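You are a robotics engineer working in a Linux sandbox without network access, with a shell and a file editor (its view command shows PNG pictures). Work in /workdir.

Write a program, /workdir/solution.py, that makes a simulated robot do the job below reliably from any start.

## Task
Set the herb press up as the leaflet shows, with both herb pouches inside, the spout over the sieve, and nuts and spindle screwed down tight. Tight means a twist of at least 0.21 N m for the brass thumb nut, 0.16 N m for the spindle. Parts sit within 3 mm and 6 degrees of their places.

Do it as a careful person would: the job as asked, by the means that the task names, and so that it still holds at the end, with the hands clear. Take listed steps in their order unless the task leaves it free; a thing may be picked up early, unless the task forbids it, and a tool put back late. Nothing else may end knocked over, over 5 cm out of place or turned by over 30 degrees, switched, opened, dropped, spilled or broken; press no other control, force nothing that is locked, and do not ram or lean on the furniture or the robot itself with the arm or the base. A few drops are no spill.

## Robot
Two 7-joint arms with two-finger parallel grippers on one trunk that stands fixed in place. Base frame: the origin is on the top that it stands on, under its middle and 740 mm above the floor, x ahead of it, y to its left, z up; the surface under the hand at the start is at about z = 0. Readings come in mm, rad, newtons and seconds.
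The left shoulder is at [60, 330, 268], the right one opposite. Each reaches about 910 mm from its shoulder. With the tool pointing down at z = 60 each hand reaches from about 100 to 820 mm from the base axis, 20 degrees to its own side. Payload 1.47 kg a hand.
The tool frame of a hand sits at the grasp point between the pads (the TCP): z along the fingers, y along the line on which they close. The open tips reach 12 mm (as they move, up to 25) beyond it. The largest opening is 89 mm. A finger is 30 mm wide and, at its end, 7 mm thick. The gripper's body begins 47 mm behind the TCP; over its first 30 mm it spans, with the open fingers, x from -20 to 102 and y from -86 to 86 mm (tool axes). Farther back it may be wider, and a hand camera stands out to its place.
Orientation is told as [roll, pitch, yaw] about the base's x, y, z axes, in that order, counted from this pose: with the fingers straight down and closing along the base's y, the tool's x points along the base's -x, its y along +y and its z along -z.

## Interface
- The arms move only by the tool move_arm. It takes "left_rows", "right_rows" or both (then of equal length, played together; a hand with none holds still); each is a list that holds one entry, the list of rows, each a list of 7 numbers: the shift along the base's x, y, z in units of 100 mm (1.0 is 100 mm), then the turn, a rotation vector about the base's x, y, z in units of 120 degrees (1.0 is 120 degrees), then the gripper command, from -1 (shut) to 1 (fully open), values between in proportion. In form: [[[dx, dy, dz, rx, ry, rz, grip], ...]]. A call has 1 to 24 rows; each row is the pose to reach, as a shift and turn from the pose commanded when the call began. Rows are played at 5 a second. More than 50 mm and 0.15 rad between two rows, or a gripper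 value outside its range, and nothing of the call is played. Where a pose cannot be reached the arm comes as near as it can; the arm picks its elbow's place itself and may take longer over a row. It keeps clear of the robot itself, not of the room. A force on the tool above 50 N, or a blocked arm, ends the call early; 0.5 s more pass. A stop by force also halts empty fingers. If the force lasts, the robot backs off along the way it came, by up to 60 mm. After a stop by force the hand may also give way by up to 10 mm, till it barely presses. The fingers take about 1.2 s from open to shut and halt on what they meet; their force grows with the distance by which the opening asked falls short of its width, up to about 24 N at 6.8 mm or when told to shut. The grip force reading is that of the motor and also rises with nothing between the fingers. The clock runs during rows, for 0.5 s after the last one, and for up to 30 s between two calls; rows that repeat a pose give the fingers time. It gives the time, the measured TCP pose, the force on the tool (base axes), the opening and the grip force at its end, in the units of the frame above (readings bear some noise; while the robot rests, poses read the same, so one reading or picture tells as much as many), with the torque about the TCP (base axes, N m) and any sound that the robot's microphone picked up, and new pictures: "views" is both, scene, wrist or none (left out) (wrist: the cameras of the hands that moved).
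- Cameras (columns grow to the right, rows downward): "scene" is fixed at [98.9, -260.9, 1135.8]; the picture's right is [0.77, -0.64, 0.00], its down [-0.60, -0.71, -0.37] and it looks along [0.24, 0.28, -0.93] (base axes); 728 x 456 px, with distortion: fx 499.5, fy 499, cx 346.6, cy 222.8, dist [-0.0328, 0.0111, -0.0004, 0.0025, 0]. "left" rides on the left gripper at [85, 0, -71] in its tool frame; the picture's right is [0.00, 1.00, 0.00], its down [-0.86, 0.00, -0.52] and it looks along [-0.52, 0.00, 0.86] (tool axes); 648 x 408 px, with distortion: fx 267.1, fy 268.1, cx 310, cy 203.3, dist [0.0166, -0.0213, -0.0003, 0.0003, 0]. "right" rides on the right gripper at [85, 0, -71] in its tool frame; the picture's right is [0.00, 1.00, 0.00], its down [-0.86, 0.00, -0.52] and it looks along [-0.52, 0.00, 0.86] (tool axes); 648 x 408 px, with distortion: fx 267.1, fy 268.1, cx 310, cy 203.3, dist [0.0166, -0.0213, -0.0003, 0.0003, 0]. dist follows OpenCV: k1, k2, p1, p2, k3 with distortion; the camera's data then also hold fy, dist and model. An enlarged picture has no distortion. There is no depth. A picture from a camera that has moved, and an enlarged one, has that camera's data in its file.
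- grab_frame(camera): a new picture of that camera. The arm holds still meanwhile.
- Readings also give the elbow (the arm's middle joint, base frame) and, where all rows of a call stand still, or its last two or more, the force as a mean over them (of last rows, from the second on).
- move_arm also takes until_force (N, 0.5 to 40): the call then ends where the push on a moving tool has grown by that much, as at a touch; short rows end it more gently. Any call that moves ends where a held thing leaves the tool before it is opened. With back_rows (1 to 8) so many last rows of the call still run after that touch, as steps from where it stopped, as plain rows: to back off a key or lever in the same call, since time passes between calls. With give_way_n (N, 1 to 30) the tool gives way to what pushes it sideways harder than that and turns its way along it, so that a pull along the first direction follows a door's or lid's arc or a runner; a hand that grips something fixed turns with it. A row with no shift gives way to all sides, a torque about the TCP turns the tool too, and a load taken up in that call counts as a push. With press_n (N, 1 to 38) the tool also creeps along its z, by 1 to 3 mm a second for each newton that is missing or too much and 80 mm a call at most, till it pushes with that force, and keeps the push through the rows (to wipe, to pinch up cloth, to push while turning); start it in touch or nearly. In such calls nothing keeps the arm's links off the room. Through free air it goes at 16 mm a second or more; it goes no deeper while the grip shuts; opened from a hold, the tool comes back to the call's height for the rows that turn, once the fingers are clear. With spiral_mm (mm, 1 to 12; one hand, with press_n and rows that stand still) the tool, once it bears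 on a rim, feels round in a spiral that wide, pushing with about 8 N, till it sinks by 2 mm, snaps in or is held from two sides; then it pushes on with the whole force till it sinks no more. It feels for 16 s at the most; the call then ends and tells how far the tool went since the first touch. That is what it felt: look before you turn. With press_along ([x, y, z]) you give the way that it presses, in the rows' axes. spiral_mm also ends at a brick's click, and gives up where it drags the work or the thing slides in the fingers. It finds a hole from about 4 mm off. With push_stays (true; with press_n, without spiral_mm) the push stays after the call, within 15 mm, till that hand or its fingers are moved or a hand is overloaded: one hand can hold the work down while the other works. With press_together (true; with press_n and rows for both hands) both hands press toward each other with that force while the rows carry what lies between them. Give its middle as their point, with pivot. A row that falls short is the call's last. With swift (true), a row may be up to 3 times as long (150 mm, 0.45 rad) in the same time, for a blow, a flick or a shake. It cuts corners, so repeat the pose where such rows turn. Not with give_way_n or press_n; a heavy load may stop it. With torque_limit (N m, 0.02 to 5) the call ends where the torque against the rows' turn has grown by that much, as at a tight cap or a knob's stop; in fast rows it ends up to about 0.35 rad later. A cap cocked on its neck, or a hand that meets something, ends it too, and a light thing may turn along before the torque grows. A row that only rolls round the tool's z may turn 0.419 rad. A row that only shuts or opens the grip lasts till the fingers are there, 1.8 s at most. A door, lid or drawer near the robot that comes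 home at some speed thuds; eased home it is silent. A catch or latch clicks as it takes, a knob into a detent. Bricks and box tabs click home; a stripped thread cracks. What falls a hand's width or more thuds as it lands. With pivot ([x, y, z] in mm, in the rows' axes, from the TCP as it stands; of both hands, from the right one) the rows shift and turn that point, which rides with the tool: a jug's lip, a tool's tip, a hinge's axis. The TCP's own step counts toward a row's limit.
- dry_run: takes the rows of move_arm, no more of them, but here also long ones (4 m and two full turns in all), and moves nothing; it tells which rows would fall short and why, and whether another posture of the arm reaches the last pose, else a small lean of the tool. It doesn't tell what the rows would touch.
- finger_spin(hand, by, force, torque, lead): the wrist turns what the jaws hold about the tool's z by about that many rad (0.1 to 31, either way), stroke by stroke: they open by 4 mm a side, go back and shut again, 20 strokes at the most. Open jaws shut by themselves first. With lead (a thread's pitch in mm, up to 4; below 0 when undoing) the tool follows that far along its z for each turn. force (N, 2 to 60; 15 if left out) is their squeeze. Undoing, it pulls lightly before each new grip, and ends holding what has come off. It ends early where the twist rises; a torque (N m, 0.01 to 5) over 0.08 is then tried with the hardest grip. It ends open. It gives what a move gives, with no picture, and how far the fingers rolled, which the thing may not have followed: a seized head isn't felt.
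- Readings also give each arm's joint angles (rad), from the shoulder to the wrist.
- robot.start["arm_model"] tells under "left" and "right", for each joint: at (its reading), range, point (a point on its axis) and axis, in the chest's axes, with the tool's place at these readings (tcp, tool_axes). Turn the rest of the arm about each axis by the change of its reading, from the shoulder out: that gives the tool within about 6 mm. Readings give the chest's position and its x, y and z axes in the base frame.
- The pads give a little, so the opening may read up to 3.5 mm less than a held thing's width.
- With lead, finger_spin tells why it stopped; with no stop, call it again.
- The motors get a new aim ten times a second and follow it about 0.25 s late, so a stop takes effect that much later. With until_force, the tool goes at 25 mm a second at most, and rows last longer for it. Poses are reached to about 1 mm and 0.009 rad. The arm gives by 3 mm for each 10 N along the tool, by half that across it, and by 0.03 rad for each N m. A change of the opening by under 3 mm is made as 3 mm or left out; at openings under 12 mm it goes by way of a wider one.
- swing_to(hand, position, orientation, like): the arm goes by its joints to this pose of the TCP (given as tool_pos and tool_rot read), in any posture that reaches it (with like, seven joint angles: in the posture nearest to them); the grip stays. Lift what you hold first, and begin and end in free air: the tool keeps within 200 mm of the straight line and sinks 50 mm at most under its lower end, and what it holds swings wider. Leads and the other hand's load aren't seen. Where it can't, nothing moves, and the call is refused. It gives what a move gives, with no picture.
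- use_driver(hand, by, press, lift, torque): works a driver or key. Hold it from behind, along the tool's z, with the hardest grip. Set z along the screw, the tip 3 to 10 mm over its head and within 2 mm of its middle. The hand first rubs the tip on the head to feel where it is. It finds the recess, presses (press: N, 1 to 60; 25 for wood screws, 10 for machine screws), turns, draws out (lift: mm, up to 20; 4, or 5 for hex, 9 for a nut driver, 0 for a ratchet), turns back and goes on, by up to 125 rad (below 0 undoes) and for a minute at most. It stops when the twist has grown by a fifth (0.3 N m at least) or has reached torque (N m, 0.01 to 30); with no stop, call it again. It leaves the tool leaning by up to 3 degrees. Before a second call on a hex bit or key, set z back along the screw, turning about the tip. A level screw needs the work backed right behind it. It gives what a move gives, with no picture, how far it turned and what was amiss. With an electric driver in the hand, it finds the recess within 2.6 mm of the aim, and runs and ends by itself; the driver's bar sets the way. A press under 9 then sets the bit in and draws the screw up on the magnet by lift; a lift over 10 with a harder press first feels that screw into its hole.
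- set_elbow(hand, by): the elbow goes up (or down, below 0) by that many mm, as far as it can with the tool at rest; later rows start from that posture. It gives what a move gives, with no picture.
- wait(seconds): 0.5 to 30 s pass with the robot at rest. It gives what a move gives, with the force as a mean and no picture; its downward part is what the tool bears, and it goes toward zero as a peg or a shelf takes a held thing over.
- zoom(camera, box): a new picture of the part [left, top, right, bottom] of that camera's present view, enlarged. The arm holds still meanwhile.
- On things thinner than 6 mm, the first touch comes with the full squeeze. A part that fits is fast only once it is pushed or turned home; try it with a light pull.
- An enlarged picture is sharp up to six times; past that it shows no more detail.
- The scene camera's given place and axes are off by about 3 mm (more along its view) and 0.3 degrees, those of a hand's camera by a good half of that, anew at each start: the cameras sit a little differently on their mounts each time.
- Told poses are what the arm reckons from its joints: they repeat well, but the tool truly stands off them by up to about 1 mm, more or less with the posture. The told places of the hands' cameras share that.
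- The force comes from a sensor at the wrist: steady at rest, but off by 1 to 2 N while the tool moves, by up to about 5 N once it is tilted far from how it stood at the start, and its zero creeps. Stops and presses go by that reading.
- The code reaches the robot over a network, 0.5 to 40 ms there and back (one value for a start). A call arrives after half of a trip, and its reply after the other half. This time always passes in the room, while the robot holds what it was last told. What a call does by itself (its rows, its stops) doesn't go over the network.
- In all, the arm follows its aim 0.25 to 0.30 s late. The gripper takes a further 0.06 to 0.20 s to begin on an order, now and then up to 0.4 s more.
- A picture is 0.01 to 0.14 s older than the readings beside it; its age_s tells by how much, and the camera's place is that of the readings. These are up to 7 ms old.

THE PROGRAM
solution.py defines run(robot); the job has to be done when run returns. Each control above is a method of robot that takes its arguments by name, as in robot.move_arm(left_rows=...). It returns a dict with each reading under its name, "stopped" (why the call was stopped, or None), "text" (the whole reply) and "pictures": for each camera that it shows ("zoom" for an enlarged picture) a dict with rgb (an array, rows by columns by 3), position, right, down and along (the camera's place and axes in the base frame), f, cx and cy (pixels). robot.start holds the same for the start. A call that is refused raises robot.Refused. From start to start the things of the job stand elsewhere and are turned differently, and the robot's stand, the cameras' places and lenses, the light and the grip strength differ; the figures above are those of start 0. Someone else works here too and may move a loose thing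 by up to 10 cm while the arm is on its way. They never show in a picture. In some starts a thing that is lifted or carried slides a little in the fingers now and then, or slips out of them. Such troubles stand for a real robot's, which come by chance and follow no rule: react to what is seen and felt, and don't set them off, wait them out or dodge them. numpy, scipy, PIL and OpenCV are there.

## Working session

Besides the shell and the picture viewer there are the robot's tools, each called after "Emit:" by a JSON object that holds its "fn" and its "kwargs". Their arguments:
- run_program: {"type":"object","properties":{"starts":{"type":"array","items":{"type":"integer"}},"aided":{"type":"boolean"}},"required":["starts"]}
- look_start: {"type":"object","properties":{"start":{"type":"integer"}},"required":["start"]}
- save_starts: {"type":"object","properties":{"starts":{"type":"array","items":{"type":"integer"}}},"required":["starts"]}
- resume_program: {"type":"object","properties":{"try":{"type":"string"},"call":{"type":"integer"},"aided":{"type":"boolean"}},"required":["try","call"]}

Start 0 reads:
t: 0.0
left_tool_pos: [333.3, 206.3, 367.7]
left_tool_rot: [0.0, 0.0, 0.0]
left_ft_force: [0.0, 0.0, 0.0]
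left_moment: [0.0, 0.0, 0.0]
left_grip_width: 88.9
left_finger_force: 0.1
left_joint angles: [0.77, -0.613, -0.23, 2.169, -0.133, 1.571, -2.562]
left_elbow: [-23.2, 427.2, 536.9]
right_tool_pos: [447.2, -118.8, 277.3]
right_tool_rot: [0.0, 0.0, 0.0]
right_ft_force: [0.0, 0.0, 0.0]
right_moment: [0.0, 0.0, 0.0]
right_grip_width: 88.9
right_finger_force: 0.1
right_joint angles: [0.646, -0.124, -0.138, 2.033, -0.019, 1.23, -2.628]
right_elbow: [76.1, -327.0, 564.9]
chest position: [-0.1, 0.1, 268.1]
chest axes: [[1.0, 0.0, 0.0], [0.0, 1.0, 0.0], [0.0, 0.0, 1.0]]
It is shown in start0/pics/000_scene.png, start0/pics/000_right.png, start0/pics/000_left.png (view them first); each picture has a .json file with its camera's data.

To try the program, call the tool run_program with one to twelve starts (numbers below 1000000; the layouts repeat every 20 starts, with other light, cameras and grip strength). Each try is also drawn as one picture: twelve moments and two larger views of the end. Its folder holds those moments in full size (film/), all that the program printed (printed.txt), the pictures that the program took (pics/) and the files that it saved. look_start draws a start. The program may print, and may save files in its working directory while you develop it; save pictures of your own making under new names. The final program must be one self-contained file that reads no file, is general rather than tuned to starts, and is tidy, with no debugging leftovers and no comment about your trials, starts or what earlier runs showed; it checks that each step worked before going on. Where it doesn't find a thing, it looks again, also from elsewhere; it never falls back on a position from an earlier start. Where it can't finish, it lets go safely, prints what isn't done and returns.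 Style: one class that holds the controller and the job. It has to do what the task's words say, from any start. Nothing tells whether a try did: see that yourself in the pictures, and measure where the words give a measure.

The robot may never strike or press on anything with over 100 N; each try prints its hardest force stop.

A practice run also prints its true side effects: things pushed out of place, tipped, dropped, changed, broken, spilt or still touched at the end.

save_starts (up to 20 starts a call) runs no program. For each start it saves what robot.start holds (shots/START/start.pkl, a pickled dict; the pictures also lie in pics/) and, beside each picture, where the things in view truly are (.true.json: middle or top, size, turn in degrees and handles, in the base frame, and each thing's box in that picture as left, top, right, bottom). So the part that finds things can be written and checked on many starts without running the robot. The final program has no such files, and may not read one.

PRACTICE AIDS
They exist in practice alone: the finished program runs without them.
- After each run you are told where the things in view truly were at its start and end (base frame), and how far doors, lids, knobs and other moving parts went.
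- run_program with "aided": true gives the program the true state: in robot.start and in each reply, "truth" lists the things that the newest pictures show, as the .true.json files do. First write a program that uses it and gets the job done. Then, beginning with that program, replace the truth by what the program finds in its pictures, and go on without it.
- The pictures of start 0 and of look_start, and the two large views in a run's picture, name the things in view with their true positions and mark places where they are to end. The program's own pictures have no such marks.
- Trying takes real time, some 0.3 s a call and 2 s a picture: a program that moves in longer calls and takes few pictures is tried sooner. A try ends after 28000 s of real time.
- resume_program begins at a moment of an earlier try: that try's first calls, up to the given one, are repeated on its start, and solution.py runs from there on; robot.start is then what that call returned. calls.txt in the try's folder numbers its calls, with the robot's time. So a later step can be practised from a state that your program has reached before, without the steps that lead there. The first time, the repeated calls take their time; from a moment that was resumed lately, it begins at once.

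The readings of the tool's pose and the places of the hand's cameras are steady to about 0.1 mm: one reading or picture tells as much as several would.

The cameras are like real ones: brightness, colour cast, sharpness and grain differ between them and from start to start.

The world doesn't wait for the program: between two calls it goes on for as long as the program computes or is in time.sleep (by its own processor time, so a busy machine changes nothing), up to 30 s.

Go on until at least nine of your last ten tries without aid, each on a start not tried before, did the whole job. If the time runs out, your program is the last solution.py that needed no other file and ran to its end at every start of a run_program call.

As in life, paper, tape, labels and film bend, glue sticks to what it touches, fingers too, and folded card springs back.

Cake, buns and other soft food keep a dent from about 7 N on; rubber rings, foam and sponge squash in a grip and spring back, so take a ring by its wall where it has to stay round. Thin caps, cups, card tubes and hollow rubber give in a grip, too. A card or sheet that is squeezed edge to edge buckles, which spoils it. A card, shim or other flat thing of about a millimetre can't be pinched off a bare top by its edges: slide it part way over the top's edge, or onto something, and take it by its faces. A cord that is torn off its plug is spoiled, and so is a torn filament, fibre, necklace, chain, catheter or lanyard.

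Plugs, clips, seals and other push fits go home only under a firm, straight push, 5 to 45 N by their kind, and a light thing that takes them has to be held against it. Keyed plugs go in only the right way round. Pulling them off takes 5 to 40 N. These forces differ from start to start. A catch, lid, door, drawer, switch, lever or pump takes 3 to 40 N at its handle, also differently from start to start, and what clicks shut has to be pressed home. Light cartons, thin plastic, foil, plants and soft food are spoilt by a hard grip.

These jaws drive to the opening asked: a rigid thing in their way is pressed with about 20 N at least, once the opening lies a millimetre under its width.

```bash
cd /workdir; ls -laR . | head -50; cat start0/pics/*.json; nproc; free -g; python3 -c "import cv2, scipy, numpy; print(cv2.__version__, scipy.__version__, numpy.__version__)"; python3 --version; pip list 2>/dev/null
```

```text
.:
total 16
drwxr-xr-x  4 agent agent 4096 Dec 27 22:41 .
drwxr-xr-x 22 root  root  4096 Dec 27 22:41 ..
drwxr-xr-x  2 agent agent 4096 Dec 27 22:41 pics
drwxr-xr-x  3 agent agent 4096 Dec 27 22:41 start0

./pics:
total 8
drwxr-xr-x 2 agent agent 4096 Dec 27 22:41 .
drwxr-xr-x 4 agent agent 4096 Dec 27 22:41 ..

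./start0:
total 12
drwxr-xr-x 3 agent agent 4096 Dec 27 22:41 .
drwxr-xr-x 4 agent agent 4096 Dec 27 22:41 ..
drwxr-xr-x 2 agent agent 4096 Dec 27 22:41 pics

./start0/pics:
total 1164
drwxr-xr-x 2 agent agent   4096 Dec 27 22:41 .
drwxr-xr-x 3 agent agent   4096 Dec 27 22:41 ..
-rw-r--r-- 1 agent agent    272 Jan  1  1970 000_left.json
-rw-r--r-- 1 agent agent 344721 Jan  1  1970 000_left.png
-rw-r--r-- 1 agent agent    271 Jan  1  1970 000_right.json
-rw-r--r-- 1 agent agent 331126 Jan  1  1970 000_right.png
-rw-r--r-- 1 agent agent    273 Jan  1  1970 000_scene.json
-rw-r--r-- 1 agent agent 488796 Jan  1  1970 000_scene.png
{"position": [247.5, 205.6, 438.0], "right": [0.0018, 1.0, -0.0011], "down": [0.8561, -0.0009, 0.5169], "along": [0.5169, -0.0018, -0.8561], "f": 267.1, "cx": 310.0, "cy": 203.3, "fy": 268.1, "dist": [0.0166, -0.0213, -0.0003, 0.0003, 0], "model": "radial", "age_s": 0.02}{"position": [362.1, -119.2, 347.6], "right": [0.0011, 1.0, -0.0005], "down": [0.856, -0.0007, 0.5169], "along": [0.5169, -0.001, -0.856], "f": 267.1, "cx": 310.0, "cy": 203.3, "fy": 268.1, "dist": [0.0166, -0.0213, -0.0003, 0.0003, 0], "model": "radial", "age_s": 0.028}{"position": [98.9, -260.9, 1135.8], "right": [0.7673, -0.6413, 0.0], "down": [-0.596, -0.713, -0.3694], "along": [0.2369, 0.2834, -0.9293], "f": 499.5, "cx": 346.6, "cy": 222.8, "fy": 499.0, "dist": [-0.0328, 0.0111, -0.0004, 0.0025, 0], "model": "radial", "age_s": 0.062}2
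               total        used        free      shared  buff/cache   available
Mem:               3           0           3           0           0           3
Swap:              0           0           0
4.12.0 1.16.1 2.3.5
Python 3.13.15
```

View /workdir/start0/pics/000_scene.png

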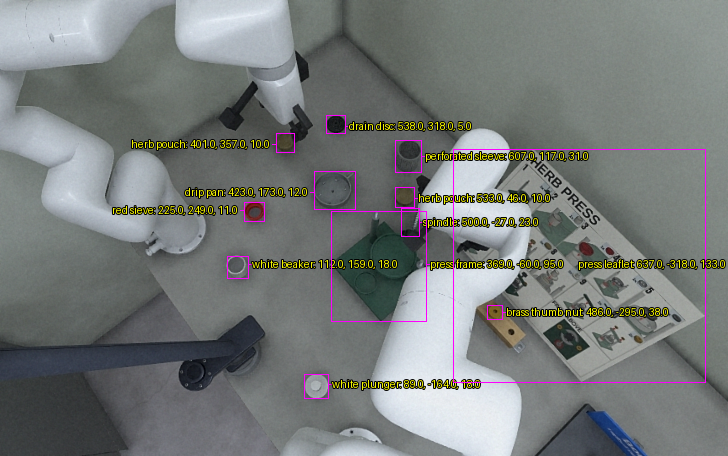

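View /workdir/start0/pics/000_right.png

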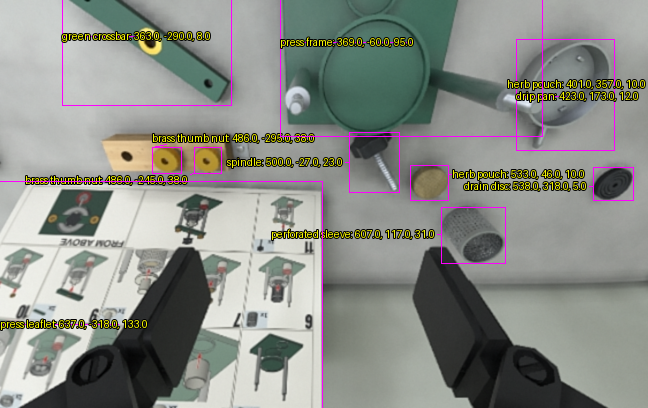

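View /workdir/start0/pics/000_left.png

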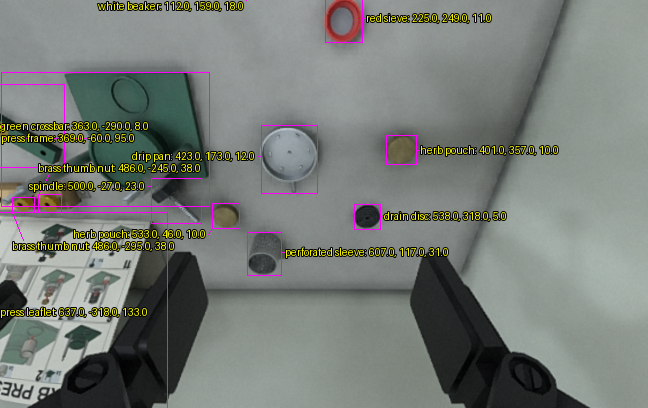

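Emit:
{"fn": "save_starts", "kwargs": {"starts": [0,1,2,3,4,5,6,7,8,9,10,11,12,13,14,15,16,17,18,19]}}

```text
shots/0: start.pkl, pics/000_scene.true.json, pics/000_right.true.json, pics/000_left.true.json
shots/1: start.pkl, pics/000_scene.true.json, pics/000_right.true.json, pics/000_left.true.json
shots/2: start.pkl, pics/000_scene.true.json, pics/000_right.true.json, pics/000_left.true.json
shots/3: start.pkl, pics/000_scene.true.json, pics/000_right.true.json, pics/000_left.true.json
shots/4: start.pkl, pics/000_scene.true.json, pics/000_right.true.json, pics/000_left.true.json
shots/5: start.pkl, pics/000_scene.true.json, pics/000_right.true.json, pics/000_left.true.json
shots/6: start.pkl, pics/000_scene.true.json, pics/000_right.true.json, pics/000_left.true.json
shots/7: start.pkl, pics/000_scene.true.json, pics/000_right.true.json, pics/000_left.true.json
shots/8: start.pkl, pics/000_scene.true.json, pics/000_right.true.json, pics/000_left.true.json
shots/9: start.pkl, pics/000_scene.true.json, pics/000_right.true.json, pics/000_left.true.json
shots/10: start.pkl, pics/000_scene.true.json, pics/000_right.true.json, pics/000_left.true.json
shots/11: start.pkl, pics/000_scene.true.json, pics/000_right.true.json, pics/000_left.true.json
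shots/12: start.pkl, pics/000_scene.true.json, pics/000_right.true.json, pics/000_left.true.json
shots/13: start.pkl, pics/000_scene.true.json, pics/000_right.true.json, pics/000_left.true.json
shots/14: start.pkl, pics/000_scene.true.json, pics/000_right.true.json, pics/000_left.true.json
shots/15: start.pkl, pics/000_scene.true.json, pics/000_right.true.json, pics/000_left.true.json
shots/16: start.pkl, pics/000_scene.true.json, pics/000_right.true.json, pics/000_left.true.json
shots/17: start.pkl, pics/000_scene.true.json, pics/000_right.true.json, pics/000_left.true.json
shots/18: start.pkl, pics/000_scene.true.json, pics/000_right.true.json, pics/000_left.true.json
shots/19: start.pkl, pics/000_scene.true.json, pics/000_right.true.json, pics/000_left.true.json
```

```bash
cd /workdir; ls -R shots/0; cat shots/0/pics/000_scene.true.json; echo; cat shots/0/pics/000_right.true.json; python3 -c "
import pickle
s=pickle.load(open('shots/0/start.pkl','rb'))
for k,v in s.items():
    if k=='pictures':
        for c,p in v.items(): print(c,{a:(b if a!='rgb' else b.shape) for a,b in p.items()})
    else: print(k,':',v)
"
```

```text
shots/0:
pics
start.pkl

shots/0/pics:
000_left.json
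000_left.png
000_left.true.json
000_right.json
000_right.png
000_right.true.json
000_scene.json
000_scene.png
000_scene.true.json
{"time_s": 0.0, "things": [{"name": "white beaker", "centre": [112.0, 159.0, 18.0], "size": [44.0, 44.0, 36.0], "yaw": -20.0, "tilt": 0, "foot_top_z": [0.0, 36.0], "box": [227, 256, 248, 278]}, {"name": "red sieve", "centre": [225.0, 249.0, 11.0], "size": [47.0, 47.0, 21.0], "yaw": 23.0, "tilt": 0, "foot_top_z": [0.0, 21.0], "box": [244, 202, 264, 221]}, {"name": "drip pan", "centre": [423.0, 173.0, 12.0], "size": [92.0, 123.0, 24.0], "yaw": 94.0, "tilt": 0, "foot_top_z": [0.0, 24.0], "box": [314, 171, 355, 209]}, {"name": "drain disc", "centre": [538.0, 318.0, 5.0], "size": [49.0, 49.0, 9.0], "yaw": 109.0, "tilt": 0, "foot_top_z": [0.0, 9.0], "box": [326, 115, 345, 133]}, {"name": "perforated sleeve", "centre": [607.0, 117.0, 31.0], "size": [58.0, 58.0, 62.0], "yaw": -89.0, "tilt": 0, "foot_top_z": [0.0, 62.0], "box": [395, 140, 421, 172]}, {"name": "herb pouch", "centre": [401.0, 357.0, 10.0], "size": [47.0, 46.0, 20.0], "yaw": 32.0, "tilt": 0, "foot_top_z": [0.0, 20.0], "box": [276, 133, 294, 152]}, {"name": "herb pouch", "centre": [533.0, 46.0, 10.0], "size": [47.0, 46.0, 20.0], "yaw": -164.0, "tilt": 0, "foot_top_z": [0.0, 20.0], "box": [395, 187, 414, 207]}, {"name": "white plunger", "centre": [89.0, -164.0, 18.0], "size": [50.0, 50.0, 36.0], "yaw": 125.0, "tilt": 0, "foot_top_z": [0.0, 36.0], "box": [304, 374, 328, 398]}, {"name": "green crossbar", "centre": [363.0, -290.0, 8.0], "size": [170.0, 28.0, 16.0], "yaw": 53.0, "tilt": 0, "foot_top_z": [0.0, 16.0]}, {"name": "brass thumb nut", "centre": [486.0, -245.0, 38.0], "size": [30.0, 30.0, 16.0], "yaw": 90.0, "tilt": 0, "foot_top_z": [30.0, 46.0]}, {"name": "brass thumb nut", "centre":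 [486.0, -295.0, 38.0], "size": [30.0, 30.0, 16.0], "yaw": 90.0, "tilt": 0, "foot_top_z": [30.0, 46.0], "box": [487, 305, 502, 319]}, {"name": "spindle", "centre": [500.0, -27.0, 23.0], "size": [52.0, 45.0, 88.0], "yaw": -57.0, "tilt": 90, "foot_top_z": [0.0, 45.0], "box": [401, 208, 419, 236]}, {"name": "press frame", "centre": [369.0, -60.0, 95.0], "size": [176.0, 165.0, 190.0], "yaw": -90.0, "tilt": 0, "foot_top_z": [0.0, 190.0], "box": [331, 211, 426, 321]}, {"name": "press leaflet", "centre": [637.0, -318.0, 133.0], "size": [420.0, 193.0, 265.0], "yaw": -92.0, "tilt": 0, "foot_top_z": [0.0, 265.0], "box": [453, 149, 705, 382]}]}
{"time_s": 0.0, "things": [{"name": "white beaker", "centre": [112.0, 159.0, 18.0], "size": [44.0, 44.0, 36.0], "yaw": -20.0, "tilt": 0, "foot_top_z": [0.0, 36.0]}, {"name": "red sieve", "centre": [225.0, 249.0, 11.0], "size": [47.0, 47.0, 21.0], "yaw": 23.0, "tilt": 0, "foot_top_z": [0.0, 21.0]}, {"name": "drip pan", "centre": [423.0, 173.0, 12.0], "size": [92.0, 123.0, 24.0], "yaw": 94.0, "tilt": 0, "foot_top_z": [0.0, 24.0], "box": [516, 39, 614, 150]}, {"name": "drain disc", "centre": [538.0, 318.0, 5.0], "size": [49.0, 49.0, 9.0], "yaw": 109.0, "tilt": 0, "foot_top_z": [0.0, 9.0], "box": [593, 167, 633, 200]}, {"name": "perforated sleeve", "centre": [607.0, 117.0, 31.0], "size": [58.0, 58.0, 62.0], "yaw": -89.0, "tilt": 0, "foot_top_z": [0.0, 62.0], "box": [441, 207, 505, 263]}, {"name": "herb pouch", "centre": [401.0, 357.0, 10.0], "size": [47.0, 46.0, 20.0], "yaw": 32.0, "tilt": 0, "foot_top_z": [0.0, 20.0], "box": [663, 67, 698, 115]}, {"name": "herb pouch", "centre": [533.0, 46.0, 10.0], "size": [47.0, 46.0, 20.0], "yaw": -164.0, "tilt": 0, "foot_top_z": [0.0, 20.0], "box": [410, 165, 448, 200]}, {"name": "white plunger", "centre":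 [89.0, -164.0, 18.0], "size": [50.0, 50.0, 36.0], "yaw": 125.0, "tilt": 0, "foot_top_z": [0.0, 36.0]}, {"name": "green crossbar", "centre": [363.0, -290.0, 8.0], "size": [170.0, 28.0, 16.0], "yaw": 53.0, "tilt": 0, "foot_top_z": [0.0, 16.0], "box": [62, -35, 231, 105]}, {"name": "brass thumb nut", "centre": [486.0, -245.0, 38.0], "size": [30.0, 30.0, 16.0], "yaw": 90.0, "tilt": 0, "foot_top_z": [30.0, 46.0], "box": [194, 147, 221, 173]}, {"name": "brass thumb nut", "centre": [486.0, -295.0, 38.0], "size": [30.0, 30.0, 16.0], "yaw": 90.0, "tilt": 0, "foot_top_z": [30.0, 46.0], "box": [152, 147, 181, 173]}, {"name": "spindle", "centre": [500.0, -27.0, 23.0], "size": [52.0, 45.0, 88.0], "yaw": -57.0, "tilt": 90, "foot_top_z": [0.0, 45.0], "box": [349, 132, 399, 192]}, {"name": "press frame", "centre": [369.0, -60.0, 95.0], "size": [176.0, 165.0, 190.0], "yaw": -90.0, "tilt": 0, "foot_top_z": [0.0, 190.0], "box": [280, -57, 542, 136]}, {"name": "press leaflet", "centre": [637.0, -318.0, 133.0], "size": [420.0, 193.0, 265.0], "yaw": -92.0, "tilt": 0, "foot_top_z": [0.0, 265.0], "box": [-86, 181, 322, 467]}]}stopped : None
text : t: 0.0
left_tool_pos: [333.3, 206.3, 367.7]
left_tool_rot: [0.0, 0.0, 0.0]
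left_ft_force: [0.0, 0.0, 0.0]
left_moment: [0.0, 0.0, 0.0]
left_grip_width: 88.9
left_finger_force: 0.1
left_joint angles: [0.77, -0.613, -0.23, 2.169, -0.133, 1.571, -2.562]
left_elbow: [-23.2, 427.2, 536.9]
right_tool_pos: [447.2, -118.8, 277.3]
right_tool_rot: [0.0, 0.0, 0.0]
right_ft_force: [0.0, 0.0, 0.0]
right_moment: [0.0, 0.0, 0.0]
right_grip_width: 88.9
right_finger_force: 0.1
right_joint angles: [0.646, -0.124, -0.138, 2.033, -0.019, 1.23, -2.628]
right_elbow: [76.1, -327.0, 564.9]
chest position: [-0.1, 0.1, 268.1]
chest axes: [[1.0, 0.0, 0.0], [0.0, 1.0, 0.0], [0.0, 0.0, 1.0]]
t : 0.0
left_tool_pos : [333.3, 206.3, 367.7]
left_tool_rot : [0.0, 0.0, 0.0]
left_ft_force : [0.0, 0.0, 0.0]
left_moment : [0.0, 0.0, 0.0]
left_grip_width : 88.9
left_finger_force : 0.1
left_joint angles : [0.77, -0.613, -0.23, 2.169, -0.133, 1.571, -2.562]
left_elbow : [-23.2, 427.2, 536.9]
right_tool_pos : [447.2, -118.8, 277.3]
right_tool_rot : [0.0, 0.0, 0.0]
right_ft_force : [0.0, 0.0, 0.0]
right_moment : [0.0, 0.0, 0.0]
right_grip_width : 88.9
right_finger_force : 0.1
right_joint angles : [0.646, -0.124, -0.138, 2.033, -0.019, 1.23, -2.628]
right_elbow : [76.1, -327.0, 564.9]
chest position : [-0.1, 0.1, 268.1]
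chest axes : [[1.0, 0.0, 0.0], [0.0, 1.0, 0.0], [0.0, 0.0, 1.0]]
scene {'position': array([  98.9, -260.9, 1135.8]), 'right': array([ 0.7673, -0.6413,  0.    ]), 'down': array([-0.596 , -0.713 , -0.3694]), 'along': array([ 0.2369,  0.2834, -0.9293]), 'f': 499.5, 'cx': 346.6, 'cy': 222.8, 'fy': 499.0, 'dist': array([-0.0328,  0.0111, -0.0004,  0.0025,  0.    ]), 'model': 'radial', 'age_s': 0.062, 'rgb': (456, 728, 3)}
right {'position': array([ 362.1, -119.2,  347.6]), 'right': array([ 1.1e-03,  1.0e+00, -5.0e-04]), 'down': array([ 8.560e-01, -7.000e-04,  5.169e-01]), 'along': array([ 0.5169, -0.001 , -0.856 ]), 'f': 267.1, 'cx': 310.0, 'cy': 203.3, 'fy': 268.1, 'dist': array([ 0.0166, -0.0213, -0.0003,  0.0003,  0.    ]), 'model': 'radial', 'age_s': 0.028, 'rgb': (408, 648, 3)}
left {'position': array([247.5, 205.6, 438. ]), 'right': array([ 0.0018,  1.    , -0.0011]), 'down': array([ 0.8561, -0.0009,  0.5169]), 'along': array([ 0.5169, -0.0018, -0.8561]), 'f': 267.1, 'cx': 310.0, 'cy': 203.3, 'fy': 268.1, 'dist': array([ 0.0166, -0.0213, -0.0003,  0.0003,  0.    ]), 'model': 'radial', 'age_s': 0.02, 'rgb': (408, 648, 3)}
arm_model : {'left': {'at': [0.76969, -0.61261, -0.23126, 2.16997, -0.13212, 1.5708, -2.56232], 'range': [[-3.05433, 3.05433], [-2.02458, 2.05949], [-3.05433, 3.05433], [-0.05236, 3.15905], [-3.05433, 3.05433], [-1.65806, 3.10669], [-3.05433, 3.05433]], 'point': [[60.0, 330.0, 0.0], [60.0, 330.0, 0.0], [-61.0, 447.2, 239.7], [-22.6, 426.8, 269.1], [269.6, 247.9, 346.3], [269.6, 247.9, 346.3], [333.2, 206.2, 249.3]], 'axis': [[0.0, 0.0, -1.0], [0.6959, 0.7182, 0.0], [0.413, -0.4001, -0.8181], [0.5427, 0.8295, -0.1318], [-0.8369, 0.5474, -0.0009], [0.5474, 0.8369, -0.0001], [-0.0007, 0.0005, 1.0]], 'slides': [False, False, False, False, False, False, False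], 'tcp': [333.3, 206.2, 99.5], 'tool_axes': [[-1.0, 0.0, -0.0007], [0.0, 1.0, -0.0005], [0.0007, -0.0005, -1.0]]}, 'right': {'at': [0.64507, -0.12479, -0.13771, 2.03366, -0.01833, 1.23098, -2.62777], 'range': [[-3.05433, 3.05433], [-2.02458, 2.05949], [-3.05433, 3.05433], [-0.05236, 3.15905], [-3.05433, 3.05433], [-1.65806, 3.10669], [-3.05433, 3.05433]], 'point': [[60.0, -330.0, 0.0], [60.0, -330.0, 0.0], [30.9, -351.9, 290.8], [76.4, -326.7, 297.2], [380.8, -156.3, 256.3], [380.8, -156.3, 256.3], [447.0, -118.9, 159.3]], 'axis': [[0.0, 0.0, 1.0], [-0.6012, 0.7991, 0.0], [-0.0994, -0.0748, 0.9922], [-0.4867, 0.8734, 0.0171], [0.8209, 0.464, -0.3328], [-0.4921, 0.8705, -0.0003], [0.0006, 0.0, -1.0]], 'slides': [False, False, False, False, False, False, False], 'tcp': [447.1, -118.9, 9.5], 'tool_axes': [[-1.0, -0.0007, -0.0006], [-0.0007, 1.0, 0.0], [0.0006, 0.0, -1.0]]}}
```

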